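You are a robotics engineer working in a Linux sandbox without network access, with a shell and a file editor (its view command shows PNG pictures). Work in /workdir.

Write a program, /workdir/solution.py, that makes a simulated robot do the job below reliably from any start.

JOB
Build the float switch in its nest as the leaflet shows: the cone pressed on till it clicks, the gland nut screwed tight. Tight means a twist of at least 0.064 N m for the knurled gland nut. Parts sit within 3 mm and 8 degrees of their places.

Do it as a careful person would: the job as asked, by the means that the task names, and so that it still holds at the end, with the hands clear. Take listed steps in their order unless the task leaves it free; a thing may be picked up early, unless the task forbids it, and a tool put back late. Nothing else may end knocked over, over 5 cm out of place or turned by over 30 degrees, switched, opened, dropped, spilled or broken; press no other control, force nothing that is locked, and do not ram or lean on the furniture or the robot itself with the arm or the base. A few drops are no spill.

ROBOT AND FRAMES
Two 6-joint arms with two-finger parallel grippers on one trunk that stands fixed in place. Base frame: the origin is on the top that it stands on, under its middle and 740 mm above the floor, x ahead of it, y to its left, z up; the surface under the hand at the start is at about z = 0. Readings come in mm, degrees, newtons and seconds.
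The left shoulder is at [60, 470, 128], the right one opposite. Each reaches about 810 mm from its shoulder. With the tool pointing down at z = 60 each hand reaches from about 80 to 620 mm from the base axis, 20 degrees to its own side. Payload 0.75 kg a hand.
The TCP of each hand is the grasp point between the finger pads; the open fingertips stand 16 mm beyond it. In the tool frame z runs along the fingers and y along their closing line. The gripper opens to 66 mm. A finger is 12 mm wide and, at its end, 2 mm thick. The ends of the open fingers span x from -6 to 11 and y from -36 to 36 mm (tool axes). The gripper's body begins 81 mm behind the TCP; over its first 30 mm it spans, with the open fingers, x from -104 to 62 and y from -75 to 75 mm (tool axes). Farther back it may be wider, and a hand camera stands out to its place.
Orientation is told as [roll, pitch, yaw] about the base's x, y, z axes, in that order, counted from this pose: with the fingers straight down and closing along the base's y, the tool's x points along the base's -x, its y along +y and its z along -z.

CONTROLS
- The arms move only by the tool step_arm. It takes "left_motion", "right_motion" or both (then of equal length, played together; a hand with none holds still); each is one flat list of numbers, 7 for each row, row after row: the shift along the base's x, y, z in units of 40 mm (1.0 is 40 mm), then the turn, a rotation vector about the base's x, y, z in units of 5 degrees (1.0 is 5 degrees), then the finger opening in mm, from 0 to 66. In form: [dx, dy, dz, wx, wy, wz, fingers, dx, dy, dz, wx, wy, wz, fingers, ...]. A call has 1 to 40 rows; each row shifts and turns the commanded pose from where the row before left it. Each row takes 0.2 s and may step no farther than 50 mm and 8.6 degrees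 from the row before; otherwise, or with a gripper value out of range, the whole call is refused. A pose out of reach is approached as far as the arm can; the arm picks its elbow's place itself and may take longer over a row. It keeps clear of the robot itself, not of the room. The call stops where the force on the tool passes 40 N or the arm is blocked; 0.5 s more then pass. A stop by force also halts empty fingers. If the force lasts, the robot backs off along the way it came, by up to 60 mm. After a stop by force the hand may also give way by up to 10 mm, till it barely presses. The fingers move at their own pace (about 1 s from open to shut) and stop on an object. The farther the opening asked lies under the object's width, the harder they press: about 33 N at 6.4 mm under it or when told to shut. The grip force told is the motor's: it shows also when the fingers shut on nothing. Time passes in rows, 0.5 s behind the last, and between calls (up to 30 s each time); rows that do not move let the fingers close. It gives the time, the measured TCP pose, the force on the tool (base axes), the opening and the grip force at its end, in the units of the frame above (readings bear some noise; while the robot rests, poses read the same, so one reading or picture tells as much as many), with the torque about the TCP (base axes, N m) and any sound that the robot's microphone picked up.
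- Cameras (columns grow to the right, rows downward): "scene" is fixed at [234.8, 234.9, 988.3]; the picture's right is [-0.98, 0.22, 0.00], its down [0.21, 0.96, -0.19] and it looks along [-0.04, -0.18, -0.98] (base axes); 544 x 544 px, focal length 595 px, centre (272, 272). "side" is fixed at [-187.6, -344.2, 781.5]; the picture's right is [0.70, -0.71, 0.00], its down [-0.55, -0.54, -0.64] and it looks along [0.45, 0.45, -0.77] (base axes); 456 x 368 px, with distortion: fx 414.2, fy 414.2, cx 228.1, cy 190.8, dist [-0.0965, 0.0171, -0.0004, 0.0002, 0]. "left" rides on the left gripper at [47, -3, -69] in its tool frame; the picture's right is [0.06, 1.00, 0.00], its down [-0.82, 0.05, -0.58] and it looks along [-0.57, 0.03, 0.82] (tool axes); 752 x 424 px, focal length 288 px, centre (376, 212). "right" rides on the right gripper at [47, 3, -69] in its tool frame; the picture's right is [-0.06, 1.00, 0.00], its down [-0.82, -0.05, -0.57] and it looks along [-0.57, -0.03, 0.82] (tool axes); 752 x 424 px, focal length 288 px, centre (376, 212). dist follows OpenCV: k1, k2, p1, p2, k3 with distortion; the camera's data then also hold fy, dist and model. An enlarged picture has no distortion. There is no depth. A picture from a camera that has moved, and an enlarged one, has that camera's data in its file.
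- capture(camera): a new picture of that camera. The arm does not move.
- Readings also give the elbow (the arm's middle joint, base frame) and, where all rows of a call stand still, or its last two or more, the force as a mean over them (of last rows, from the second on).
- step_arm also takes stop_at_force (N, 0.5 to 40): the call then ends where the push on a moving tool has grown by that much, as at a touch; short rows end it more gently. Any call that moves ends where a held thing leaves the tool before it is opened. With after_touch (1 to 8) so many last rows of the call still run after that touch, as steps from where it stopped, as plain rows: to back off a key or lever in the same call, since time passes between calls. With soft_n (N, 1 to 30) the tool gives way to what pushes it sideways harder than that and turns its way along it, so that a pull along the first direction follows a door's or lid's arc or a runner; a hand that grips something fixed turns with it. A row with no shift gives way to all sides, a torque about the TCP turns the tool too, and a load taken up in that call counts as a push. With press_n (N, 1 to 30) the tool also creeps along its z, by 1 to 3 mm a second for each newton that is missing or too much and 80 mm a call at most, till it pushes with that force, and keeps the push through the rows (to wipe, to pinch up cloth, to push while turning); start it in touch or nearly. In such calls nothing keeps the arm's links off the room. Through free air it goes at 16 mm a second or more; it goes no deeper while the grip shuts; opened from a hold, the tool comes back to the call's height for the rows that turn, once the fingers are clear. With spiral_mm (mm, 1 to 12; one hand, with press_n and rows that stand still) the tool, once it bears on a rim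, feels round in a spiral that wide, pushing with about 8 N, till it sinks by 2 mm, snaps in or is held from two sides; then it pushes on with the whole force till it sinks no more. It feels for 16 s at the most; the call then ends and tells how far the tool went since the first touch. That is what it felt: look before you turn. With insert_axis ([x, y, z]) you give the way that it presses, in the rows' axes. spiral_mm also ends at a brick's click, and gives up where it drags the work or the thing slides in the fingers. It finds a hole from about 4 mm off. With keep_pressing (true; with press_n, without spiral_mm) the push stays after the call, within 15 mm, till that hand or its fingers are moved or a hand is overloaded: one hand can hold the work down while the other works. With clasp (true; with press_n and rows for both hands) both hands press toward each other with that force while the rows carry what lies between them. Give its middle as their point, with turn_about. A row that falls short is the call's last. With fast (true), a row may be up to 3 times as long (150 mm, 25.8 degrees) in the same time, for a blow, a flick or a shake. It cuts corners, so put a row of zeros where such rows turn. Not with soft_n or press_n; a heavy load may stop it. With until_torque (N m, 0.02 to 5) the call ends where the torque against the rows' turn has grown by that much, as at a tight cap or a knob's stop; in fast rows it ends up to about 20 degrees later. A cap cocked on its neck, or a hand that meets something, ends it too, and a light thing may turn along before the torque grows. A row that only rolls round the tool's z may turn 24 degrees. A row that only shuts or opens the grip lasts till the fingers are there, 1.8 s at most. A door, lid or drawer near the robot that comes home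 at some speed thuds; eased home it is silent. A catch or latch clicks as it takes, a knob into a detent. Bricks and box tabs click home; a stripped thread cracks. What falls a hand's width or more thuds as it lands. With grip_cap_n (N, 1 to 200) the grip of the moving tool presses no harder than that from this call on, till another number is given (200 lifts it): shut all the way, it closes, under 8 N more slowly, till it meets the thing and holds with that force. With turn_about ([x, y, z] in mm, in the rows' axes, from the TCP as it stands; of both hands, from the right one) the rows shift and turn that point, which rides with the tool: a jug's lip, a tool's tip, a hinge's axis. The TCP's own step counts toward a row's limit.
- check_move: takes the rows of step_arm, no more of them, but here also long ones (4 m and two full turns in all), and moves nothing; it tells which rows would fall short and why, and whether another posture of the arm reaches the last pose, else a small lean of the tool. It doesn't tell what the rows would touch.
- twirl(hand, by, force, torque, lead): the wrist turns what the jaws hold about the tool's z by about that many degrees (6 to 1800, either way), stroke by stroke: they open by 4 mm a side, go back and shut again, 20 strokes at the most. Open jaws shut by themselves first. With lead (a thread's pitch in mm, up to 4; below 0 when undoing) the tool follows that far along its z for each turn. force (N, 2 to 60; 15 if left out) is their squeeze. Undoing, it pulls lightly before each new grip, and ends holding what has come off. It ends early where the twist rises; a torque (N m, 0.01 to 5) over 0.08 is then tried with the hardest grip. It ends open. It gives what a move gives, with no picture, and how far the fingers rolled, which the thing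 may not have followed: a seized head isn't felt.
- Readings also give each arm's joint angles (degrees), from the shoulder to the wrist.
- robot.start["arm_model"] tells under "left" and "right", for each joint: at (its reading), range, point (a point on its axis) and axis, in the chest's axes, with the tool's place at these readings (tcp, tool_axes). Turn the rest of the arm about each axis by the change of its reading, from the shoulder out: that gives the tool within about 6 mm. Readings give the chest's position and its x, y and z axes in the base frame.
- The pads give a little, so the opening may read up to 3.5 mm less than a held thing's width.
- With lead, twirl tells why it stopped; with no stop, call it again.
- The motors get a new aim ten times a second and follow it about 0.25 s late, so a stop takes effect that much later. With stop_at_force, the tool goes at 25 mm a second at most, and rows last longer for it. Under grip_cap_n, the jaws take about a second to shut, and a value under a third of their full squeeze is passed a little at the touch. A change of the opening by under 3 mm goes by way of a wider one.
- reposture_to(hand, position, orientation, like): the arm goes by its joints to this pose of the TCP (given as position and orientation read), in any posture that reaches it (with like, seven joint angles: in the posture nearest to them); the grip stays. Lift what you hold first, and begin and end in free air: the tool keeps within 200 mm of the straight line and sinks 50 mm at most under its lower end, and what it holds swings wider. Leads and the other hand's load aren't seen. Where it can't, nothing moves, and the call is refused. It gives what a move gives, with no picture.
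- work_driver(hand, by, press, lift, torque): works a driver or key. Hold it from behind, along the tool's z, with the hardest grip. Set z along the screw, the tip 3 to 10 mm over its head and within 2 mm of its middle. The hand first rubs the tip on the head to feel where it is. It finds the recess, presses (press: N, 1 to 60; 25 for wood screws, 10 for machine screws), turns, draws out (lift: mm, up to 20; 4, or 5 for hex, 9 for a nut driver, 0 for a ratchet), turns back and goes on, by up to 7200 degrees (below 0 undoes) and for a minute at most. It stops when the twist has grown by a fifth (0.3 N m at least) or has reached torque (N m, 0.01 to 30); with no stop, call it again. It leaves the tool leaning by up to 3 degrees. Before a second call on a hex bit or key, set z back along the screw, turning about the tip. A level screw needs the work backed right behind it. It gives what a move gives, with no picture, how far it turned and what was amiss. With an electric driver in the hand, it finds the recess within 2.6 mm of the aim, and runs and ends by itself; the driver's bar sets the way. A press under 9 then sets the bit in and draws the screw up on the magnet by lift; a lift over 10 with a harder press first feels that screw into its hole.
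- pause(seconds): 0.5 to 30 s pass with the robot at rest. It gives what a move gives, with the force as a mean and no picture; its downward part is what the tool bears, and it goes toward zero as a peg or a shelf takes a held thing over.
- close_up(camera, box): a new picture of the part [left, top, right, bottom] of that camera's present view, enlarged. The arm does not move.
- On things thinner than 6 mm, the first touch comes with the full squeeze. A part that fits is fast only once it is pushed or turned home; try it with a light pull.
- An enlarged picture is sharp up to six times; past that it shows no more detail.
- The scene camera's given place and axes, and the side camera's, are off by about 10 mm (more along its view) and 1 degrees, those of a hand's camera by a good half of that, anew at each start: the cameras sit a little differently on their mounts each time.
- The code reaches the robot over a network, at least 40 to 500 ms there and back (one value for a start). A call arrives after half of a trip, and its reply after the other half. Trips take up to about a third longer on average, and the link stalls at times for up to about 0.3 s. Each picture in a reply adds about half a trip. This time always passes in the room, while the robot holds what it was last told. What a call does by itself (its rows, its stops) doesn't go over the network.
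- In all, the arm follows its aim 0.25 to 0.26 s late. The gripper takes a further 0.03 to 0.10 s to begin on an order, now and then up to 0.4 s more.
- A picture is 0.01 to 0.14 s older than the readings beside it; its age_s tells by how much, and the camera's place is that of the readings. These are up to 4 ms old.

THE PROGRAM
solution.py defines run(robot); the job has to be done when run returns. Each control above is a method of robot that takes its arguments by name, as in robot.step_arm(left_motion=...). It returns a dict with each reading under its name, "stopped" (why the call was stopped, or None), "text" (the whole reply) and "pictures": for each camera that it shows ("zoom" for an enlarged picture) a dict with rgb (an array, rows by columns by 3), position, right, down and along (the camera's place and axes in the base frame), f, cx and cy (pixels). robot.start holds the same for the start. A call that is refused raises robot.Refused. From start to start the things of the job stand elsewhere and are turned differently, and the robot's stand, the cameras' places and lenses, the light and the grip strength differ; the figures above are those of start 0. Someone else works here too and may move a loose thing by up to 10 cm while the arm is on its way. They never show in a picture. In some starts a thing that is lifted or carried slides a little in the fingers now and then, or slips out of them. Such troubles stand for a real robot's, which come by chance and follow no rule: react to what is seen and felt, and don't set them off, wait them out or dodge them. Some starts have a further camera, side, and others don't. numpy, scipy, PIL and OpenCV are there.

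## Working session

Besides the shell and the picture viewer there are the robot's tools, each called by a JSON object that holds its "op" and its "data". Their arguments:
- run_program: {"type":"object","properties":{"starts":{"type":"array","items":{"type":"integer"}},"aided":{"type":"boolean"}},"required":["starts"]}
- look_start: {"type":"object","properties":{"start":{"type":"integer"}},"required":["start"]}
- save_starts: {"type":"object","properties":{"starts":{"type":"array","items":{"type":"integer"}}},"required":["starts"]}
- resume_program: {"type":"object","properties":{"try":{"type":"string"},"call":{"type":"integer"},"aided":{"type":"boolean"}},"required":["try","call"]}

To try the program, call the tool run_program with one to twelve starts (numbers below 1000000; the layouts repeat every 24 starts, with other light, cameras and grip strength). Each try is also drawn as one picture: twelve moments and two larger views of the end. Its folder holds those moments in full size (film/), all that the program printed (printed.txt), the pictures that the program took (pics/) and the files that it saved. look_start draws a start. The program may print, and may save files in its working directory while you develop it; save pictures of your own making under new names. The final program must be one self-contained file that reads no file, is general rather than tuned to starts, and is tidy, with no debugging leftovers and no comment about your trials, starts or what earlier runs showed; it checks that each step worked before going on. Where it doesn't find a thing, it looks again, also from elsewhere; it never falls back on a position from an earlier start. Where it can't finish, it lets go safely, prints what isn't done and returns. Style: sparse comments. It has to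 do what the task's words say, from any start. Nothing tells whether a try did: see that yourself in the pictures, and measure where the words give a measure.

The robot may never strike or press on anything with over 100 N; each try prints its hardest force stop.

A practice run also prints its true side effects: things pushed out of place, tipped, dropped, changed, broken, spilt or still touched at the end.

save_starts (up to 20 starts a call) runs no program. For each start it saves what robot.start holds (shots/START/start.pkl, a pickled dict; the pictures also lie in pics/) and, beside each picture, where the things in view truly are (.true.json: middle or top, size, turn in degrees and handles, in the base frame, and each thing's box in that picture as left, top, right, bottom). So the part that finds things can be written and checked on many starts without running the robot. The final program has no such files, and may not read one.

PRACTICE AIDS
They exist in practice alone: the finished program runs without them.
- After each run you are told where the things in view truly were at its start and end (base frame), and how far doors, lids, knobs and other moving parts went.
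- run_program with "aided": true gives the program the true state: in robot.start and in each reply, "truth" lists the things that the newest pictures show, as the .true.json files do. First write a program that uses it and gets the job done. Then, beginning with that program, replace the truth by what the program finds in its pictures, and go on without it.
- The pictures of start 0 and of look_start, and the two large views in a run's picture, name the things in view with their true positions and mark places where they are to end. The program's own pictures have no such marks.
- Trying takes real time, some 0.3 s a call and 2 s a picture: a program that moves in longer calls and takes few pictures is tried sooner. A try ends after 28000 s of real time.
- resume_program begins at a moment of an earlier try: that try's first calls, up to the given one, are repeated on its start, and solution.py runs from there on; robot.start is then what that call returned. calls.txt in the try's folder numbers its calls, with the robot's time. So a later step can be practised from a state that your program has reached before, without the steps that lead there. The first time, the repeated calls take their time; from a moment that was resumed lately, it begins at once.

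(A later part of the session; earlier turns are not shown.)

```bash
cd /workdir; sed -n 288,340p dev/h_job.py; cat dev/b_models.py
```

```text
                place = upright(spot, YAWS[np.argmax(clear - abs(rolls - arm.stance[3]))])
                room = clear.max() if lying else min(clear.max(), self.choose(kind(name), place)[1])
                options.append((room, place @ right))
                if room > 25 - len(options) / 3:
                    break
        if not options:
            raise Failed(f"there is no room to set the {PARTS[name].title} down")
        place = max(options, key=lambda option: option[0])[1]
        bench.travel(arm, place.shifted(UP * 25) @ arm.hold.inv())
        self.feel_hold(arm)
        arm.settle(place.shifted(UP * 5) @ arm.hold.inv(), 3.0, slop=4)
        arm.straight(place.shifted(-UP * 1.5) @ arm.hold.inv(), 2)
        self.check_hold(arm)
        if name not in FALLS:
            felt = roughly(upright((arm.pose @ arm.hold).p, place.yaw))
            bench.enter(arm.side, name, bench.calibration.camera(arm.side), felt, True)
        self.let_go(arm)
        if name not in FALLS:
            self.look_at(arm, name, 12)

    # -- fitting

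    def landmark(self, arm, view, name, target):
        """Gives a part's seat as this arm sees it, going by the nearest thing under it that shows well."""
        bench = self.bench
        shift = target.p - self.seat(name).p
        for mark in (n for n in dict.fromkeys([PARTS[name].onto, "cup", "nest"]) if n == "nest" or n in self.done):
            place = bench.place(mark)
            found = fit(view, SHAPES[mark], place.shifted(shift), [2.5, 2.5, 0.9, 0.005, 0.005, 0.01],
                        bench.hiders(arm.side, mark, place.p), 80)
            if found.support > 0.35 and found.count > 60:
                level = min(PARTS[name].mouth - place.p[2], 20 if mark == "nest" else PARTS[mark].height)
                x, y, _ = found.pose(UP * level)
                return Pose((x, y, PARTS[name].seat + 0.85 * (found.pose.p - place.p)[2]), target.R)

    def take_aim(self, arm, target):
        """Looks at the held part and at what it goes into."""
        name, part = arm.held, PARTS[arm.held]
        foot = (arm.pose @ arm.hold).p
        around = np.vstack([cube(foot + UP * part.height / 2, np.array([part.radius + 6] * 2 + [part.height / 2])),
                            cube(target.p * [1, 1, 0] + UP * 15, np.array([50, 50, 8]))])
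        view = self.bench.view(arm.side, around)
        self.feel_hold(arm, view)
        target = self.landmark(arm, view, name, target)
        if not target:
            raise Failed(f"the seat of the {part.title} doesn't show")
        return target

    def bring(self, arm):
        """Carries the held part over its seat. Gives the seat's pose."""
        name, seat = arm.held, self.seat(arm.held)
        yaws = seat.yaw + np.array([0, math.pi]) if name == "carrier" else YAWS
        poses = [upright(seat.p, yaw) @ arm.hold.inv() for yaw in yaws]

# ---------------------------------------------------------------- the things (mm, z = 0 at their foot)

SHAPES = {
    "nest": [box("grey", 55, 50, 0, 8), Lathe("grey", [(37, 8), (37, 19.3), (27.1, 19.3), (25.6, 17.8), (25.6, 8)])],
    "cup": [Lathe("orange", [(0, 0), (23.5, 0), (25, 1.5), (25, 14.5), (28, 14.5), (29.5, 16), (29.5, 34.2),
                             (26.3, 34.2), (26.3, 49), (25.3, 50), (23, 50), (23, 16), (14.3, 16), (14.3, 4), (0, 4)])],
    "guide": [Lathe("white", [(10.5, 0), (13, 0), (14, 0.8), (14, 49.2), (13, 50), (10.5, 50)])],
    "ball": [Sphere("steel", 7.4, 13.5)],  # the part of it that doesn't mirror the mat
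    "carrier": [Lathe("blue", [(14.3, 0), (19, 0), (19, 10.2), (0, 10.2), (0, 7), (14.3, 7)]),
                box("black", 13.8, 5.45, 10.2, 24.1)],
    "gasket": [Lathe("black", [(27.2, 0), (30, 0), (30, 8), (27.2, 8)])],
    "cone": [Lathe("orange", [(27, 0), (30, 0), (30, 26), (12.5, 49.4), (7.7, 49.4), (7.7, 59.3), (0, 59.3), (0, 45),
                              (27, 25)])],
    "nut": [Lathe("black", [(8, 0), (12.4, 0), (12.4, 13.5), (10.5, 17.1), (7.5, 19.4), (3.8, 20.6), (0, 21), (0, 12),
                            (8, 12)], smooth=(3, 4, 5))],
    "rest": [box("tan", 22, 22, 0, 12)],
    "mast": [Lathe("grey", [(0, 0), (49.5, 0), (49.5, 40), (44, 46), (0, 46)], smooth=(2, 3))],
}

# tips: the fingertips' height when they grip it; seat, mouth: its foot's height when home, and where it begins to enter
Part = namedtuple("Part", "title radius height tips width opening onto seat mouth")
PARTS = {
    "cup": Part("float cup", 29.5, 50, 38, 52.6, 66, "nest", 8, 19.3),
    "guide": Part("ball guide", 14, 50, 40, 28, 42, "cup", 12, 24),
    "ball": Part("steel ball", 10, 20, 3, 20, 31, "guide", 12, 62),
    "carrier": Part("microswitch carrier", 19, 28, 4, 38, 52, "guide", 55, 62),
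    "gasket": Part("gasket", 30, 8, 2, 60, 66, "cup", 42.2, 58),
    "cone": Part("cone", 30, 60, 51, 15.4, 30, "cup", 50, 58),
    "nut": Part("gland nut", 12.5, 22, 7, 24.4, 40, "cone", 100, 109.3),
}
ORDER = tuple(PARTS)

# How things look from afar, in the order of the search: colour, level, inner and outer radius
BLOBS = {"nest": ("grey", 8, 0, 52), "cup": ("orange", 28, 0, 29), "cone": ("orange", 25, 0, 29),
         "carrier": ("blue", 8, 0, 19), "guide": ("white", 35, 0, 13), "rest": ("tan", 10, 0, 20),
         "nut": ("dark", 10, 0, 11), "gasket": ("dark", 4, 26.5, 30.5), "ball": ("steel", 12, 0, 7)}
LOOKALIKES = {"cup": ["cone"], "cone": ["cup"]}

# How a part may lie: its tilt, the tilt to let it go at, the level on its axis to grip, in how many headings it's alike
Fall = namedtuple("Fall", "tilt release level ways")
PROPPED = "propped gasket"  # it leans on something, at any tilt near this one
FALLS = {"fallen guide": Fall(90, 0, 25, 2), "fallen cup": Fall(90, 0, 25, 1), "toppled cone": Fall(124, 34, 14, 1),
         "fallen carrier": Fall(90, 20, 5, 1), "toppled carrier": Fall(133, 43, 5, 1),
         "upturned carrier": Fall(180, 90, 5, 12), PROPPED: Fall(20, 20, 4, 1)}


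def kind(name):
    return name.split()[-1]


def tilted(name, tilt):
    """The pose in which a fallen part touches the mat at a tilt, with the place to grip it over the origin."""
    s, c = math.sin(tilt * DEG), math.cos(tilt * DEG)
    outline = [*SHAPES[kind(name)][0].a, (0, PARTS[kind(name)].height - 2)]
    return Pose((FALLS[name].level * s, 0, max(r * s - z * c for r, z in outline)), turn((0, -tilt * DEG, 0)))


def add_fall(name):
    part, solid, pose = PARTS[kind(name)], SHAPES[kind(name)][0], tilted(name, FALLS[name].tilt)
    points = pose(solid.edges(UP * 1000, 2.0)[:, :3])
    SHAPES[name] = [Placed(solid, pose)]
    PARTS[name] = part._replace(radius=np.hypot(*points[:, :2].T).max(), height=points[:, 2].max(),
                                tips=pose(UP * FALLS[name].level)[2], width=2 * part.radius,
                                opening=min(2 * part.radius + 14, 66))


for fall in FALLS:
    add_fall(fall)
SIZES = {"nest": (74, 20), "rest": (31, 14), **{name: part[1:3] for name, part in PARTS.items()}}


def fingers(gap):
    """The two fingers in the tool frame, and the blocks that carry them."""
    solids = []
    for side in (-1, 1):
        corners = [(7.65, 0, 16), (-2.45, 0, 16), (7.65, 1.3, 16), (-2.45, 1.3, 16),
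                   (16.4, 4.4, -29), (-18.4, 4.4, -29), (16.4, 21.95, -29), (-18.4, 21.95, -29)]
        root = [(x, y, z) for x, z in ((12, -26), (19, -40), (19, -60), (-20, -29), (-32, -66)) for y in (6, 50)]
        for points, lines in ((corners, ((0, 1), (1, 5), (2, 6))), (root, ())):
            solids.append(Block("black", (np.array(points) + [0, gap / 2, 0]) * [1, side, 1], lines))
    return solids
```

```bash
cd /workdir; cat dev/g_bench.py; cat dev/n15.py; cat dev/z_debug.py
```

```text
# ---------------------------------------------------------------- the bench: looking at it and moving over it

def cube(middle, half):
    return middle + half * np.array([(x, y, z) for x in (-1, 1) for y in (-1, 1) for z in (-1, 1)], float)


def roughly(pose):
    """A sighting that tells where on the mat a thing is and its heading, but nothing of height or tilt."""
    return Fit(upright(pose.p * [1, 1, 0], pose.yaw), information=np.diag([0.3, 0.3, 0, 0, 0, 300]))


class Bench:
    PARKINGS = (0, 35, -35, 60)

    def __init__(self, robot):
        self.robot = robot
        self.arms = {side: Arm(robot, side) for side in ("left", "right")}
        self.pictures = robot.start["pictures"]
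        self.calibration = Calibration(self.arms.values(), self.pictures)
        self.loose, self.built, self.doubted = {}, {}, []
        self.fixed = [(0, 0, 50, 45), (0, 0, 45, 60), (0, 0, 35, 100)]
        for arm in self.arms.values():
            x, y, _ = arm.linkage.shoulder
            self.fixed += [(x, y, 108, 25), (x, y, 80, 170), (x - 120, y, 85, 85)]
        self.overview = self.pictures["scene"]
        self.gains = {eye: View(picture).gain for eye, picture in self.pictures.items()}
        self.backdrops = {side: [self.pictures[side]["rgb"]] for side in self.arms}
        self.leaflet = None

    # -- what stands where

    def place(self, name):
        if name in self.built:
            return self.calibration.place("nest") @ self.built[name]
        return self.calibration.place(self.loose.get(name, name))

    def missing(self, name):
        return kind(name) not in map(kind, {*self.loose, *self.built, *(a.held for a in self.arms.values() if a.held)})

    def forget(self, name):
        """Gives up a loose thing's place. The search passes that spot over, till nothing else is left."""
        if name in self.loose:
            self.doubted.append((name, self.place(name).p))
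            del self.loose[name]

    def posts(self, without=()):
        posts = []
        for name in {*self.loose, *self.built} - {*without}:
            x, y, z = self.place(name).p
            sizes = [(74, 10), (37, 20)] if name == "nest" else [SIZES[name]]
            posts += [(x, y, radius, z + height) for radius, height in sizes]
        return posts

    def hand_balls(self, arm, gap=None, load=None):
        balls = hand_balls(arm.opening if gap is None else gap)
        name, hold = load or (arm.held, arm.hold)
        if name:
            part = PARTS[name]
            size = min(part.radius, part.height / 2 + 2, 15)
            ring = [(part.radius - size) * np.array([math.cos(a), math.sin(a)]) for a in np.arange(8) * math.pi / 4]
            centres = hold([(*xy, z) for xy in ring for z in (size - 2, part.height / 2)])
            balls = np.vstack([balls, np.column_stack([centres, np.full(len(centres), size)])])
        return balls

    def arm_balls(self, arm):
        return arm.linkage.balls(arm.stance[None], self.hand_balls(arm))[0][0]

    def other(self, arm):
        return self.arms["left" if arm.side == "right" else "right"]

    def room(self, arm, gap=None, load=None, without=(), alone=False):
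        other = np.zeros((0, 4)) if alone else self.arm_balls(self.other(arm))
        return Room(arm.linkage, self.hand_balls(arm, gap, load), self.fixed, self.posts(without), self.leaflet, other)

    # -- moving

    def travel(self, arm, goal, without=(), comfort=50):
        room = self.room(arm, without=without)
        start, end = arm.stance, arm.linkage.stance(goal)
        corners, clear = room.route(start, end, comfort)
        if clear < min(4, room.clearance([start, end]).min() - 3):
            raise Failed(f"there is no clear way for the {arm.side} arm")
        if not arm.glide(arm.path(corners, goal)):
            raise Failed(f"the {arm.side} arm was stopped on its way")

    def park(self, arm, inward=0):
        """Folds an arm up beside the bench, out of the cameras' and the other arm's way."""
        bearing = -math.copysign(DEG, arm.linkage.shoulder[1]) * inward
        stances = np.array([(bearing + b * DEG, radius, z, roll * DEG, 0) for b in (0, -15, 15, -30, 30)
                            for radius, z in ((250, 280), (250, 340)) for roll in (0, -90, 90)])
        merit = np.minimum(self.room(arm, alone=True).clearance(stances), 70) - 0.5 * np.arange(len(stances))
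        goal = arm.linkage.pose(stances[np.argmax(merit)])
        if norm(goal.p - arm.pose.p) > 30:
            self.travel(arm, goal, comfort=70)

    # -- looking

    def view_of(self, eye, picture):
        view = View(picture, self.calibration.camera(eye), self.gains[eye])
        self.gains[eye] = view.gain
        return view

    def view(self, eye, around=None):
        """A new picture; enlarged round some points, if they are given."""
        if around is not None:
            whole = self.view_of(eye, self.pictures[eye])
            uv = np.clip(whole.project(around), 0, whole.size)
            share = max(*np.ptp(uv, axis=0) / whole.size, 0.2 if eye == "scene" else 0.36)
        if around is None or share > 0.85:
            reply = self.robot.capture(camera=eye)
            picture = self.pictures[eye] = reply["pictures"][eye]
        else:
            half = whole.size * share / 2
            middle = np.clip((uv.min(0) + uv.max(0)) / 2, half, whole.size - half)
            reply = self.robot.close_up(camera=eye, box=[int(v) for v in (*middle - half, *middle + half)])
            picture = reply["pictures"]["zoom"]
        if eye in self.arms:
            self.arms[eye].read_pose(View.told_camera(picture) @ self.calibration.told[eye].inv())
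        return self.view_of(eye, picture)

    def hiders(self, eye, name, near):
        """The known things that may stand between a camera and the named thing."""
        things = [(SHAPES[n], self.place(n)) for n in {*self.loose, *self.built, "mast"} - {name, "rest"}
                  if norm(self.place(n).p - near) < 130]
        if eye in self.arms:
            arm = self.arms[eye]
            things.append((fingers(arm.gap), arm.pose))
            if arm.held and arm.held != name:
                things.append((SHAPES[arm.held], arm.pose @ arm.hold))
        return things

    def blind(self, eye, view):
        """Marks where a picture shows the robot, the leaflet or the room beyond the bench."""
        mask = np.ones(view.image.shape[:2], np.uint8)
        mat = cv2.findNonZero(cv2.erode(np.uint8(likeness("mat", view.image) > 0.5), np.ones((5, 5), np.uint8)))
        if mat is not None:
            cv2.fillConvexPoly(mask, cv2.convexHull(mat), 0)
        foot, axis, radius = POLE
        balls = [(*foot + axis * t, radius) for t in range(-60, 600, 12)]
        balls += [(x, y, z, 0.9 * r) for x, y, r, h in self.fixed for z in (h / 4, h * 0.6)]
        balls += [ball for arm in self.arms.values() if arm.side != eye for ball in self.arm_balls(arm) + [0, 0, 0, 12]]
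        for *centre, radius in balls:
            if view.camera.inv()(centre)[2] > radius:
                cv2.circle(mask, [int(v) for v in view.project(centre)], int(radius * view.scale(centre)), 1, -1)
        corners = [self.leaflet(leaflet_face(np.linspace(-214, 214, 12), np.linspace(-8, 310, 12)))]
        corners.append(self.leaflet(LEAFLET.corners))
        outlines = [np.vstack(corners)]
        if eye in self.arms:
            outlines += [self.arms[eye].pose(solid.corners) for solid in fingers(self.arms[eye].gap)]
        for points in outlines:
            points = points[view.camera.inv()(points)[:, 2] > 5]
            if len(points) > 2:
                cv2.fillConvexPoly(mask, cv2.convexHull(view.project(points).astype(np.int32)), 1)
        return mask

    def identify(self, eye, view, name, guess, doubt, least=0.15):
        """Fits a thing near a guess; gives nothing unless it shows clearly."""
        hiders, reach = self.hiders(eye, name, guess.p), min(2.5 * doubt[:2].max() + 6, 70)
        spread = np.r_[2 + doubt[2] / 2, 2 + doubt[2] / 2, doubt[2:] + [0.3, 0.003, 0.003, 0]]
        if name == PROPPED:
            spread[2:5] += 3, 0.12, 0.12
        yaws, fits = [0], []
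        if name in ("nest", "carrier", "rest", *FALLS):
            spread[5] = max(spread[5], 0.03) if doubt[5] < 0.2 else 0.15
            count = 1 if doubt[5] < 0.2 else 16 // (FALLS[name].ways if name in FALLS else 2)
            yaws = (np.arange(count) - count // 2) * math.pi / 8
        for yaw in yaws:
            pose, score = locate(view, SHAPES[name], guess.moved(np.r_[np.zeros(5), yaw]), reach, hiders)
            if score > 0.25:
                found = fit(view, SHAPES[name], pose, spread, hiders, 80)
                fits += [found] * (found.support * score > least and found.count >= 20)
        return max(fits, key=lambda f: f.support, default=None)

    def enter(self, eye, name, camera, found, anew):
        if anew:
            self.loose[name] = name if name == "nest" else (name, len(self.calibration.sightings))
        self.calibration.note(eye, self.loose[name], camera, roughly(found.pose) if name == PROPPED else found)

    def sight(self, eye, name, margin):
        """Looks at a loose thing where it is thought to be, learns from that, and gives its pose as seen."""
        if name in self.built:
            nest = self.sight(eye, "nest", 3)
            return nest and upright(nest.p, nest.yaw) @ self.built[name]
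        guess, doubt = self.place(name), self.calibration.doubt(eye, self.loose[name])
        radius, height = SIZES[name]
        view = self.view(eye, cube(guess.p + UP * height / 2, margin + 2 * doubt[:3] + [radius, radius, height / 2]))
        least = {"nest": 0.25, "nut": 0.11, "ball": 0.11}.get(name, 0.15)
        turned = margin * DEG if name in FALLS else 0
        found = self.identify(eye, view, name, guess, doubt + [margin / 3, margin / 3, 0, 0, 0, turned], least)
        if found:
            moved = name != "nest" and norm((found.pose.p - guess.p)[:2] / doubt[:2]) > 5
            moved |= name in FALLS and abs(wrap(found.pose.yaw - guess.yaw)) > 0.3
            self.enter(eye, name, view.camera, found, moved)
            return self.calibration.camera(eye) @ view.camera.inv() @ found.pose

    def sight_fingers(self, arm):
        """Finds a camera's place by the open fingers. Of all its pictures so far, each pixel's greenest is taken."""
        eye = arm.side
        self.view(eye)
        self.backdrops[eye].append(self.pictures[eye]["rgb"])
        stack = np.array(self.backdrops[eye], np.float32)
        greenest = np.argmax([cv2.blur(rgb @ np.float32([-1, 2, -1]), (3, 3)) for rgb in stack], 0)
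        rgb = np.take_along_axis(stack, greenest[None, :, :, None], 0)[0]
        view = View({**self.pictures[eye], "rgb": rgb}, self.calibration.told[eye], self.gains[eye])
        edge = np.linspace((-2.5, arm.gap / 2 - 2, 15), (-11.3, arm.gap / 2 + 0.4, -9), 12)

        def merit(found):
            beside = view.sample(view.project(found.pose([edge, edge * [1, -1, 1]])))
            return found.support * (1 - 0.7 * likeness("black", beside).mean(1).max())

        guesses = [Pose((x, y, z)) for x in (-8, 0, 8) for y in (-8, 0, 8) for z in (-12, -4, 4, 12)]
        found = max((fit(view, fingers(arm.gap), guess, [3, 3, 3, 0.012, 0.012, 0.012], tries=30) for guess in guesses),
                    key=merit)
        if merit(found) > 0.5:
            self.calibration.note(eye, "fingers", view.camera, found)
        return merit(found) > 0.5

    def sight_mast(self):
        doubt = self.calibration.doubt("scene", "mast")
        view = self.view("scene", cube(UP * 20, 70 + 1.5 * doubt[0]))
        top = [([Lathe("black", [(0, 46), (44, 46), (36, 100), (0, 100)])], Pose())]
        guesses = [Pose((x, y, 0)) for x in np.arange(-2, 3) * doubt[0] for y in np.arange(-2, 3) * doubt[1]]
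        found = max((fit(view, SHAPES["mast"], guess, [8, 8, 3, 0.01, 0.01, 0.01], [(s, guess) for s, _ in top])
                     for guess in guesses), key=lambda f: f.support)
        if found.support > 0.35:
            self.calibration.note("scene", "mast", view.camera, found)

    def sight_leaflet(self):
        self.leaflet, score = find_leaflet(self.view_of("scene", self.overview))
        if score < 0.3:
            self.leaflet = Pose((0, 0, -1000))

    def sight_nest_floor(self, eye):
        """The ball shows bright on the nest's dark floor, if it lies there."""
        nest = self.place("nest")
        view = self.view(eye, cube(nest.p + UP * 15, 40))
        grid = np.stack(np.meshgrid(*[np.arange(-48, 49) / 2] * 2, [21.5]), -1)[:, :, 0]
        light = view.sample(view.project(nest(grid)))[..., 1]
        radius = np.hypot(grid[..., 0], grid[..., 1])
        bright = ramp(light / np.median(light[radius < 24]), 1.3, 1.8) * (radius < 24)
        disc = (radius[33:-33, 33:-33] < 7.5).astype(float)
        score = cv2.filter2D(bright.astype(float), -1, disc / disc.sum()) * (radius < 16)
        if score.max() > 0.3:
            self.built["ball"] = Pose(grid[score > 0.93 * score.max()].mean(0) * [1, 1, 0] + UP * 8)

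    def examine(self, eye, name, spot):
        """Tells, by an enlarged picture, what stands at a spot: its name, the camera and the fit."""
        close = self.view(eye, cube(spot + UP * BLOBS[name][1], 1.2 * BLOBS[name][3] + 20))
        doubt = np.array([3, 3, 3, 0.01, 0.01, 1.0]) * ([1] * 6 if eye == "scene" else [2.5, 2.5, 2, 3, 3, 1])
        fits = [(self.identify(eye, close, n, Pose(spot), doubt), n) for n in (name, *LOOKALIKES.get(name, ()))]
        if not any(found and found.support > 0.62 for found, _ in fits):
            fits += [(self.identify(eye, close, n, Pose(spot), doubt + [6, 0, 0, 0, 0, 0], 0.3), n)
                     for n in FALLS if kind(n) == name]
        found, seen = max(fits, key=lambda f: f[0].support - 0.14 * (f[1] == PROPPED) if f[0] else 0)
        if found and not any(n == seen and norm((p - found.pose.p)[:2]) < 15 for n, p in self.doubted):
            return seen, close.camera, found

    def search(self, eye):
        """Looks for the missing things in one wide picture, and takes for each the spot that bears it out best."""
        view = self.view(eye)
        if eye == "scene":
            self.overview = self.pictures[eye]
        blind = self.blind(eye, view)
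        for name in BLOBS:
            if name == "ball" and self.missing(name) and "nest" in self.loose and not self.built:
                self.sight_nest_floor(eye)
            if not self.missing(name):
                continue
            taken = np.array(self.posts()).reshape(-1, 4) * [1, 1, 0.7, 1]
            view.camera = self.calibration.camera(eye)
            finds, looks = [], 0
            for spot, _ in blobs(view, *BLOBS[name], blind):
                if (np.hypot(*(taken[:, :2] - spot[:2]).T) < taken[:, 2]).any():
                    continue
                finds += filter(None, [self.examine(eye, name, spot)])
                taken, looks = np.vstack([taken, [*spot[:2], 12, 0]]), looks + 1
                if looks == 4 or any(kind(seen) == name and found.support > 0.45 for seen, _, found in finds):
                    break
            for seen, camera, found in sorted(finds, key=lambda find: -find[2].support):
                if self.missing(seen):
                    self.enter(eye, seen, camera, found, True)

    def lookouts(self):
        """Names cameras to search with: the one above, with the arms out of its way, then the hands' over the bench."""
        for inward in self.PARKINGS:
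            for arm in sorted(self.arms.values(), key=lambda a: self.room(a).clearance(a.stance)[0]):
                self.park(arm, inward)
            yield "scene"
        for arm in self.arms.values():
            self.park(self.other(arm))
            for bearing, radius in ((25, 330), (55, 250), (55, 420), (85, 400), (85, 250), (115, 380)):
                bearing = -math.copysign(bearing * DEG, arm.linkage.shoulder[1])
                stances = np.array([(bearing, radius, z, roll * DEG, 0) for z in (230, 300) for roll in (0, -60, 60)])
                clear = self.room(arm).clearance(stances)
                if clear.max() > 40:
                    self.travel(arm, arm.linkage.pose(stances[np.argmax(clear > 40)]), comfort=70)
                    yield arm.side

    def survey(self, names):
        for eye in self.lookouts():
            self.search(eye)
            if not any(map(self.missing, names)):
                return
        if self.doubted:
            self.doubted = []
            self.survey(names)

    def free_spots(self, radius):
        """Places where the mat lies bare, those near the nest first."""
        view = self.view_of("scene", self.overview)
        spots = np.stack(np.meshgrid(np.arange(-100, 450, 25), np.arange(-400, 401, 25), [0.0]), -1).reshape(-1, 3)
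        uv = view.project(spots[:, None] + radius * np.array([(x, y, 0) for x in (-1, 0, 1) for y in (-1, 0, 1)]))
        bare = ((likeness("mat", view.sample(uv)) > 0.5) & view.within(uv)).all(1)
        apart = post_distance(np.column_stack([spots, spots[:, 2]]), self.posts() + self.fixed) > radius + 10
        return sorted(spots[bare & apart], key=lambda spot: norm(spot - self.place("nest").p))
# practice only: lets two of the parts go in mid-carry, to practise the recovery
_bring, _send2, _drop = Job.bring, Arm.send, {'now': False, 'names': None}
def bring(self, arm):
    if _drop['names'] is None:
        rng = _drop['rng'] = np.random.default_rng(int(abs(self.bench.place('nest').p[0]) * 1000))
        _drop['names'] = [str(rng.choice(['ball', 'nut'])), str(rng.choice(['cup', 'guide', 'carrier', 'gasket', 'cone']))]
    if arm.held in _drop['names']: _drop['names'].remove(arm.held); _drop['now'] = True
    return _bring(self, arm)
def send2(self, rows, **o):
    if not _drop['now']: return _send2(self, rows, **o)
    _drop['now'] = False; k = int(_drop['rng'].integers(1, max(2, min(len(rows) - 3, 16)))); w = min(PARTS[self.held].width + 6, 66)
    _send2(self, rows[:k] + [r[:6] + [w] for r in rows[k:k + 3]])
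    print('DROP', self.held, self.pose.p.round())
    self.opening = 0; _send2(self, self.still(6)); return False
Job.bring, Arm.send = bring, send2
import pickle, time, os, traceback, builtins
np.set_printoptions(precision=2, suppress=True, linewidth=200)
_out = open('log.txt', 'w', buffering=1)
def _p(*a): builtins.print(*a, file=_out)
_fit, _locate, _n, _calls, _clock = fit, locate, [0], [0], [0]
def _name(solids): return next((k for k, v in SHAPES.items() if v is solids), 'fingers')
_last = {}
def _flush():
    if _last:
        view = _last['view']; im = np.clip(view.image[:, :, ::-1], 0, 255).astype(np.uint8).copy(); y = 14
        keep = view.camera
        for k, (solids, r, hiders, sc, cam) in _last['fits'].items():
            view.camera = cam
            for u in visible_edges(view, solids, r.pose, hiders, 6.0)[1]:
                x0, y0 = int(round(u[0])), int(round(u[1])); im[y0:y0 + 1, x0:x0 + 1] = (0, 255, 255) if r.support > .3 else (255, 0, 255)
            t = f"{k} sup {r.support:.2f} n {r.count} loc {sc:.2f}"
            cv2.putText(im, t, (4, y), 0, .55, (255, 255, 255), 1); y += 17
            _p(f"   [{_last['n']}] {t} at {r.pose.p} tilt {r.pose.R[:2, 2] / DEG} yaw {r.pose.yaw / DEG:.0f}")
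        view.camera = keep
        cv2.putText(im, str(_last['n']), (im.shape[1] - 50, 20), 0, .7, (0, 255, 255), 2)
        cv2.imwrite(f"v{_last['n']:03d}.jpg", im, [1, 88]); _last.clear()
def _enter(view):
    if _last.get('view') is not view:
        _flush(); _n[0] += 1; _last.update(view=view, fits={}, n=_n[0], sc={})
def locate(view, solids, guess, reach, hiders=()):
    _enter(view); p, s = _locate(view, solids, guess, reach, hiders); k = _name(solids); _last['sc'][k] = s
    _last['fits'].setdefault(k, (solids, Fit(p), hiders, s, view.camera)); return p, s
def fit(view, solids, guess, spread, hiders=(), tries=40):
    _enter(view); r = _fit(view, solids, guess, spread, hiders, tries); k = _name(solids)
    if k not in _last['fits'] or r.support >= _last['fits'][k][1].support: _last['fits'][k] = (solids, r, hiders, _last['sc'].get(k, 0), view.camera)
    return r
def log(*a): _flush(); _p(*a)
def print(*a): log('!!', *a); builtins.print(*a)
class _Robot:
    Refused = None
    def __init__(s, robot): s.r = robot; s.start = robot.start; s.Refused = robot.Refused
    def __getstate__(s): return {}
    def __getattr__(s, k):
        if k.startswith('__') or k == 'r': raise AttributeError(k)
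        def call(**o):
            r = getattr(s.r, k)(**o); _calls[0] += 1; _clock[0] = r.get('clock', _clock[0]); s.last = r
            extra = [l for l in r['text'].split('\n') if l and not l.startswith(('left_', 'right_', 'chest', 'clock', 'left joints allow', 'right joints allow'))]
            if k == 'step_arm' and (r['stopped'] or extra): log('   >>', _calls[0], extra)
            if k == 'step_arm' and r.get('truth'):
                _p('       T', *[f"{t['name'].split()[-1]} z{t['centre'][2]:.1f} y{t.get('yaw', 0):.1f} t{t.get('tilt', 0):.1f}" for t in r['truth'] if t['name'].split()[-1] in ('cup', 'cone', 'nut', 'carrier')])
            return r
        return call
def _fmt(v):
    if isinstance(v, Arm): return v.side
    if isinstance(v, Pose): return f'{v.p}'
    if isinstance(v, (tuple, list)): return '(' + ', '.join(map(_fmt, v)) + ')'
    if isinstance(v, (float, np.floating)): return f'{v:.2f}'
    return str(v) if isinstance(v, (str, int, bool, np.bool_, type(None), np.ndarray)) else '.'
def _trace(cls, name, after=None, before=None):
    if not hasattr(cls, name): return
    f = getattr(cls, name)
    def g(self, *a, **k):
        if before: before(self, *a)
        c0 = _calls[0]
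        try: r = f(self, *a, **k)
        except Failed as e: log(f'{name}{_fmt(a)} FAILED {e} #{_calls[0]} t{_clock[0]:.0f}'); raise
        log(f'{name}{_fmt(a)} -> {_fmt(r)}', after(self, r, *a) if after else '', f'#{_calls[0]}(+{_calls[0] - c0}) t{_clock[0]:.0f}'); return r
    g.__name__ = name; setattr(cls, name, g)
_U = np.array([1, 1, 1, DEG, DEG, DEG])
import sys, types
_mod = sys.modules['sol'] = types.ModuleType('sol')
for _k, _v in list(globals().items()):
    if isinstance(_v, type) and _v.__module__ == __name__: _v.__module__ = 'sol'; setattr(_mod, _k, _v)
def _save(job, *a):
    log('==', _fmt(a), f'#{_calls[0]} t{_clock[0]:.0f}')
    try: pickle.dump((job, _calls[0], _n[0]), open(f'state_{_calls[0]}.pkl', 'wb'))
    except Exception as e: log('no state', e)
def _hold(j, r, arm, *a): return f'gap {arm.gap} F {arm.force} foot {(arm.pose @ arm.hold).p} tilt {(arm.pose @ arm.hold).R[:2, 2] / DEG}' if arm.hold else ''
for _m in ('stand_up', 'grasp', 'choose', 'practise', 'set_down', 'inspect', 'back_off', 'landmark'): _trace(Job, _m)
_trace(Job, 'turn_nut', lambda j, r, *a: f'turned {j.turned / DEG:.0f}')
_trace(Job, 'pick', lambda j, r, *a: f'gap {j.arm.gap} offsets {j.arm.offsets / DEG}')
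for _m in ('line_up', 'insert'): _trace(Job, _m, _hold)
_trace(Job, 'add', before=_save); _trace(Job, 'fit_in', before=_save); _trace(Job, 'tighten', before=_save)
_trace(Arm, 'set_fingers', lambda arm, r, *a: f'gap {arm.gap} sq {arm.squeeze} F {arm.force} z {arm.pose.p[2]:.1f}')
_trace(Bench, 'sight_fingers', lambda b, r, arm: f'mount {b.calibration.values[b.calibration.slots[arm.side]] / _U} gain {b.gains[arm.side]}')
_trace(Bench, 'survey', lambda b, r, *a: {k: b.place(k).p.round().tolist() for k in {**b.loose, **b.built}})
_trace(Bench, 'travel', lambda b, r, arm, goal, *a: f'miss {arm.pose.to(goal) / _U} stance {arm.stance / [DEG, 1, 1, DEG, DEG]}')
_trace(Arm, 'settle', lambda arm, r, goal, tol, at=(0, 0, 0), *a: f'miss {goal(at) - arm.pose(at)} {arm.pose.to(goal)[3:] / DEG}')
_trace(Arm, 'bear', lambda arm, r, *a: f'z {arm.pose.p[2]:.1f} F {arm.force} Mz {arm.twist} q6 {arm.q[5] / DEG:.0f} lag {arm.lag / DEG}')
_trace(Arm, 'roll', lambda arm, r, *a: f'z {arm.pose.p[2]:.1f} F {arm.force} Mz {arm.twist} q6 {arm.q[5] / DEG:.1f}')
_steps, _steer = [], Arm.steer
def steer(self, goals, **o):
    before = self.q, self.slack.copy(), self.lag
    r = _steer(self, goals, **o); _steps.append((self.side, len(goals), *before, goals[-1], self.q, self.slack.copy(), self.lag, self.twist)); return r
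Arm.steer = steer
_send = Arm.send
def send(self, rows, **o):
    r = _send(self, rows, **o)
    if len(rows) == 1 and self.strain.any(): _p(f'     twist {self.twist} lag6 {self.lag[5] / DEG:.2f}')
    return r
Arm.send = send
_run = run
RESUME = None
def run(robot):
    try:
        if RESUME:
            job, _calls[0], _n[0] = pickle.load(open(RESUME, 'rb')); r = _Robot(robot); job.bench.robot = r; job.__dict__.setdefault('clicked', False); job.bench.__dict__.setdefault('doubted', [])
            for arm in job.bench.arms.values(): arm.robot = r
            if job.arm.held: name = job.arm.held; job.fit_in(job.arm); job.done.append(name); job.steps.pop(0)
            job.run()
        else: _run(_Robot(robot))
    except Exception: log(traceback.format_exc()); builtins.print(traceback.format_exc()[-600:])
    finally: _flush(); pickle.dump(_steps, open('steps.pkl', 'wb'))
```

```bash
cd /workdir; cat dev/e_arm.py; ls runs/067_start454 | head -50; ls runs/067_start448 | head -50
```

```text
# ---------------------------------------------------------------- moving an arm

class Arm:
    """Drives one arm in true poses: its joints' zero offsets, their play and their softness are made up for."""
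    STIFFNESS = np.array([43, 265, 227, 10, 37, 10.4])

    def __init__(self, robot, side):
        self.robot, self.side = robot, side
        self.linkage = Linkage(robot.start["arm_model"][side], np.array(robot.start["chest position"]))
        self.offsets, self.slack, self.strain = np.zeros((3, 6))
        self.opening, self.level = 66.0, 0.0
        self.held, self.hold, self.heard = None, None, False
        self.read(robot.start)
        self.command = Pose(self.told.p, DOWN if norm(unturn(self.told.R @ DOWN)) < 3 * DEG else self.told.R)

    def read_pose(self, told):
        self.told, self.q = told, self.linkage.joints(told)

    def read(self, reply):
        R = Rotation.from_euler("xyz", reply[self.side + "_orientation"], degrees=True).as_matrix() @ DOWN
        self.read_pose(Pose(reply[self.side + "_position"], R))
        self.gap, self.force = reply[self.side + "_finger_gap"], np.array(reply[self.side + "_force"])
        self.twist, self.squeeze = reply[self.side + "_moment"][2], reply[self.side + "_gripper_force"]
        return reply

    @property
    def pose(self):
        return self.linkage.chain(self.q + self.offsets)[0]

    @property
    def stance(self):
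        return self.linkage.stance(self.pose)

    @property
    def lag(self):
        return wrap(self.linkage.joints(self.command) - self.q)

    def play(self, q):
        radius = self.linkage.upper * math.cos(q[1]) + self.linkage.fore * math.cos(q[1] - q[2])
        return np.array([0.11, radius / 440, np.interp(radius, (440, 560), (0.33, 0.1)), 0.1, 0.15, 0.1]) * DEG

    def rows_to(self, orders):
        """The rows that lead the joints' commands through orders, each with the command that it leaves."""
        rows, last = [], self.command
        for order in orders:
            aim = self.linkage.chain(order)[0]
            step = last.to(aim)
            rolls = norm(step[:3]) < 0.3 and norm(np.cross(step[3:], aim.R[:, 2])) < 0.1 * DEG
            count = math.ceil(max(norm(step[:3]) / 48, norm(step[3:]) / (22 if rolls else 8.4) / DEG, 1e-6))
            rows += [[*step[:3] / 40 / count, *step[3:] / (5 * DEG) / count, self.opening]] * count
            last = aim
        return rows

    def send(self, rows, **options):
        for k in range(0, len(rows), 40):
            sag = self.lag - self.slack - self.strain
            motion = [float(v) for row in rows[k:k + 40] for v in row]
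            reply = self.read(self.robot.step_arm(**{self.side + "_motion": motion}, **options))
            self.heard |= "snap" in reply["text"] or "click" in reply["text"]
            line = [self.command]
            for row in rows[k:k + 40]:
                step = np.array(row[:6]) * np.repeat([40, 5 * DEG], 3)
                count = 8 if reply["stopped"] else 1
                line += [line[-1].moved(step * (n + 1) / count) for n in range(count)]
            if not reply["stopped"]:
                self.command = line[-1]
                continue
            # A stop leaves the command where the tool is, or on the rows' line as far along as the tool got.
            nearest = min(line, key=lambda pose: norm(pose.to(self.told) * np.repeat([1, 100], 3)))
            self.command = nearest if "row's line" in reply["text"] else self.told
            self.slack, self.strain = self.lag - sag, np.zeros(6)
            return False
        return True

    def still(self, count):
        return [[0] * 6 + [self.opening]] * count

    def steer(self, goals, **options):
        """Moves the joints through goals, given as their readings."""
        orders, q, sag = [], self.q, self.lag - self.slack
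        for goal in goals:
            goal = q + wrap(goal - q)
            self.slack = np.where(np.abs(goal - q) > 0.02 * DEG, np.sign(goal - q) * self.play(goal), self.slack)
            orders.append(goal + sag + self.slack)
            q = goal
        return self.send(self.rows_to(orders) + self.still(1), **options)

    def glide(self, poses, **options):
        return self.steer([self.linkage.joints(pose) - self.offsets for pose in poses], **options)

    def straight(self, goal, pace=10.0, **options):
        """Moves in a line, by pace mm a row at most."""
        start = self.pose
        step = start.to(goal)
        count = math.ceil(max(norm(step[:3]) / pace, norm(step[3:]) / (6 * DEG), 1e-6))
        return self.glide([start.moved(step * (k + 1) / count) for k in range(count)], **options)

    def jacobian(self):
        tool, axes, places = self.linkage.chain(self.q + self.offsets)
        return np.hstack([np.cross(axes, tool.p - places), axes]).T

    def nudge(self, shift, pace=10.0, joints=(0, 1, 2)):
        """Shifts the tool a little while the wrist, which moves in jerks, keeps still."""
        change, rows = np.zeros(6), slice(len(joints))
        change[list(joints)] = np.linalg.solve(self.jacobian()[rows][:, joints], shift[rows])
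        count = math.ceil(norm(shift) / pace + 1e-6)
        return self.steer([self.q + change * (k + 1) / count for k in range(count)])

    def path(self, corners, goal):
        """Poses a row apart along corner stances, slow at each corner, from the present pose to goal."""
        stances = []
        for a, b in zip(corners, corners[1:]):
            d = np.abs(b - a)
            twist = math.hypot(b[0] + b[3] - a[0] - a[3], 2 * d[4])
            span = max(math.hypot(d[0] * max(a[1], b[1]), *d[1:3]) / 34, twist / (7.5 * DEG))
            count = math.ceil(span + 2.5)
            speeds = np.minimum(np.minimum(np.arange(count), np.arange(count)[::-1]) + 0.7, 3)
            stances += list(a + np.outer(np.cumsum(speeds) / speeds.sum(), b - a))
        first, final = self.linkage.pose(corners[0]).to(self.pose), self.linkage.pose(corners[-1]).to(goal)
        shares = (np.arange(len(stances)) + 1) / len(stances)
        return [self.linkage.pose(s).moved((1 - t) * first + t * final) for s, t in zip(stances, shares)]

    def settle(self, goal, tolerance, at=(0, 0, 0), slop=1.5):
        """Closes in on goal with the point at (in the tool's frame). It may end too low by slop."""
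        gain, before = 1.0, np.zeros(3)
        for attempt in range(9):
            miss, twist = goal(at) - self.pose(at), norm(self.pose.to(goal)[3:])
            level = -1.0 < miss[2] < slop
            if miss @ before < -0.5 * (before @ before):
                gain = max(0.7 * gain, 0.4)
            if norm(miss) * gain > 6 or twist > (1.0 + 0.2 * attempt) * DEG:
                free = self.straight(goal)
            elif norm(miss[:2]) > tolerance or not level:
                free = self.nudge(gain * miss, joints=(0, 2) if level else (0, 1, 2))
            else:
                return
            if not free:
                raise Failed(f"the {self.side} hand has met something")
            before = miss
        if norm(goal(at) - self.pose(at)) > 5:
            raise Failed(f"the {self.side} hand doesn't get to its place")

    def lower(self, spot, at):
        """Eases the point at (in the tool's frame) down to a spot, as far as it goes."""
        for _ in range(4):
            self.nudge(spot - self.pose(at), 1.5)
            miss = spot - self.pose(at)
            if norm(miss[:2]) < 1.0 and miss[2] > -0.8:
                return

    def bear(self, force):
        """Sets the downward push (N) of a tool that rests on something, and takes the twist off its wrist."""
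        J, play = self.jacobian(), self.play(self.q)
        strain, slack = J[2] * -force / 1000 / self.STIFFNESS, np.clip(self.slack, -play, play)
        slack[1:3] = (np.sign(strain) * play)[1:3]
        sunk = self.level - self.pose.p[2] if self.strain.any() else 0
        change = strain + slack - self.strain - self.slack - np.linalg.solve(J, np.eye(6)[2] * sunk)
        change[5] = -self.lag[5]
        self.strain, self.slack, self.level = strain, slack, self.pose.p[2]
        return self.shift(change, math.ceil(norm(J[:3] @ change) / 5 + 1e-6))

    def roll(self, angle, pace=21 * DEG, **options):
        return self.shift(np.eye(6)[5] * angle, math.ceil(abs(angle) / pace), **options)

    def shift(self, change, count, **options):
        """Changes the joints' commands in count rows."""
        orders = [self.q + self.lag + change * (k + 1) / count for k in range(count)]
        return self.send(self.rows_to(orders) + self.still(1), **options)

    def set_fingers(self, opening):
        self.opening = opening
        self.send(self.still(2))
calls.txt
film
film.png
log.txt
pics
printed.txt
solution.py
state_108.pkl
state_123.pkl
state_134.pkl
state_148.pkl
state_159.pkl
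state_178.pkl
state_192.pkl
state_196.pkl
state_216.pkl
state_226.pkl
state_237.pkl
state_247.pkl
state_258.pkl
state_268.pkl
state_38.pkl
state_49.pkl
state_70.pkl
state_81.pkl
state_99.pkl
steps.pkl
v001.jpg
v002.jpg
v003.jpg
v004.jpg
v005.jpg
v006.jpg
v007.jpg
v008.jpg
v009.jpg
v010.jpg
v011.jpg
v012.jpg
v013.jpg
v014.jpg
v015.jpg
v016.jpg
v017.jpg
v018.jpg
v019.jpg
v020.jpg
v021.jpg
v022.jpg
v023.jpg
calls.txt
film
film.png
log.txt
pics
printed.txt
solution.py
state_108.pkl
state_120.pkl
state_132.pkl
state_151.pkl
state_162.pkl
state_166.pkl
state_185.pkl
state_203.pkl
state_217.pkl
state_235.pkl
state_244.pkl
state_247.pkl
state_267.pkl
state_37.pkl
state_49.pkl
state_63.pkl
state_74.pkl
state_98.pkl
steps.pkl
v001.jpg
v002.jpg
v003.jpg
v004.jpg
v005.jpg
v006.jpg
v007.jpg
v008.jpg
v009.jpg
v010.jpg
v011.jpg
v012.jpg
v013.jpg
v014.jpg
v015.jpg
v016.jpg
v017.jpg
v018.jpg
v019.jpg
v020.jpg
v021.jpg
v022.jpg
v023.jpg
v024.jpg
```

```bash
cd /workdir; cat runs/067_start454/printed.txt; grep -n -A45 "DROP cone" runs/067_start454/log.txt | cut -c1-190 | grep -v "^[0-9]*-       T" | head -70
```

```text
DROP cone [312.  -3. 132.]
Mishap: the left arm was stopped on its way. Trying again.
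The cone has slipped out of the fingers.
Mishap: the fingers don't close on the cone. Trying again.
Mishap: the fingers don't close on the cone. Trying again.
Mishap: the fingers don't close on the cone. Trying again.
Mishap: the fingers don't close on the cone. Trying again.
Mishap: the fingers don't close on the cone. Trying again.
Mishap: the fingers don't close on the cone. Trying again.
Giving up: the fingers don't close on the cone. Not done: fitting the cone, fitting the gland nut, tightening the gland nut.
360:!! DROP cone [312.  -3. 132.]
362-travel(left, [ 88.67 -54.15 170.12]) FAILED the left arm was stopped on its way #194 t327
363-fit_in(left) FAILED the left arm was stopped on its way #194 t327
364-add(cone) FAILED the left arm was stopped on its way #194 t327
365-!! Mishap: the left arm was stopped on its way. Trying again.
366-!! The cone has slipped out of the fingers.
368-set_fingers(8.00) -> None gap 8.0 sq 0.0 F [ 4.2 -7.1 -0.1] z 132.2 #195(+1) t328
370-back_off() -> None  #196(+2) t330
371-== (cone) #196 t330
373-travel(left, [ 99.02 -34.31 172.  ]) -> None miss [  0.78   0.91 -17.66   2.     0.17   0.13] stance [-85.66 506.77 189.66 145.55   1.64] #197(+1) t334
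374-   [61] cup sup 0.00 n 0 loc 0.00 at [ 87.02 -55.09   8.  ] tilt [0. 0.] yaw 63
375-   [61] nest sup 0.70 n 169 loc 0.00 at [ 87.18 -54.77  -1.52] tilt [-0.09  0.07] yaw 46
376-landmark(left, ., cone, [ 87.02 -55.09  50.  ]) -> [ 87.15 -54.75  48.71]  #198(+0) t334
379-   [62] cone sup 0.19 n 181 loc 0.00 at [ 89.06 -53.93  27.62] tilt [  6.85 -14.48] yaw 97
380-travel(left, [ 78.81 -32.54 172.  ]) -> None miss [ 1.15 -1.51 -1.58 -0.36 -0.3  -0.09] stance [ -87.97  501.44  173.58 -161.94   -0.44] #200(+2) t347
381-   [63] cup sup 0.00 n 0 loc 0.00 at [ 87.02 -55.09   8.  ] tilt [0. 0.] yaw 63
382-   [63] nest sup 0.75 n 155 loc 0.00 at [ 87.43 -54.6   -1.16] tilt [-0.09 -0.03] yaw 46
383-landmark(left, ., cone, [ 87.02 -55.09  50.  ]) -> [ 87.4  -54.61  49.02]  #201(+0) t347
385-   [64] cone sup 0.25 n 158 loc 0.00 at [ 93.56 -56.23  28.68] tilt [-20.25  -5.1 ] yaw 81
386-travel(left, [ 64.46 -63.3  172.  ]) -> None miss [-0.78  0.51  6.04 -0.59 -0.82  0.03] stance [-89.43 533.94 165.96 -70.61  -0.57] #202(+1) t355
387-   [65] cup sup 0.00 n 0 loc 0.00 at [ 87.02 -55.09   8.  ] tilt [0. 0.] yaw 63
388-   [65] nest sup 0.73 n 150 loc 0.00 at [ 87.1  -55.1   -1.71] tilt [-0.08 -0.1 ] yaw 46
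389-landmark(left, ., cone, [ 87.02 -55.09  50.  ]) -> [ 87.08 -55.13  48.55]  #203(+0) t355
390-   [66] cone sup 0.34 n 146 loc 0.00 at [ 91.73 -54.84  27.2 ] tilt [-13.89   3.29] yaw 79
391-inspect(left, cone) -> False  #203(+7) t355
392-choose(cone, [ 91.67 -54.81  28.65], True) -> ((right, 6.11, 0.00), 30.55)  #203(+0) t355
394-travel(left, [309.9 470.1 280. ]) -> None miss [ 2.62 -2.48 -3.42 -0.01  1.82  0.22] stance [  0.57 247.39 283.42  -0.79  -1.82] #204(+1) t364
396-travel(right, [ 93.15 -55.07 132.65]) -> None miss [ 0.2   1.55  5.03  0.34  0.35 -0.29] stance [ 85.43 414.6  127.63 -95.14  -0.4 ] #205(+1) t369
399-   [67] nest sup 0.80 n 252 loc 0.95 at [ 87.51 -54.96  -0.61] tilt [-0.07 -0.3 ] yaw 46
400-settle([ 93.54 -55.03 111.1 ], 2.00) -> None miss [ 0.25 -0.49  0.61] [0.32 0.06 0.34] #208(+2) t371
402-   [68] nest sup 0.79 n 231 loc 0.95 at [ 87.31 -55.    -0.64] tilt [-0.07 -0.23] yaw 46
403-settle([ 93.41 -55.03 108.07], 1.20) -> None miss [ 0.31  1.1  -0.34] [0.63 0.01 0.23] #210(+1) t372
```

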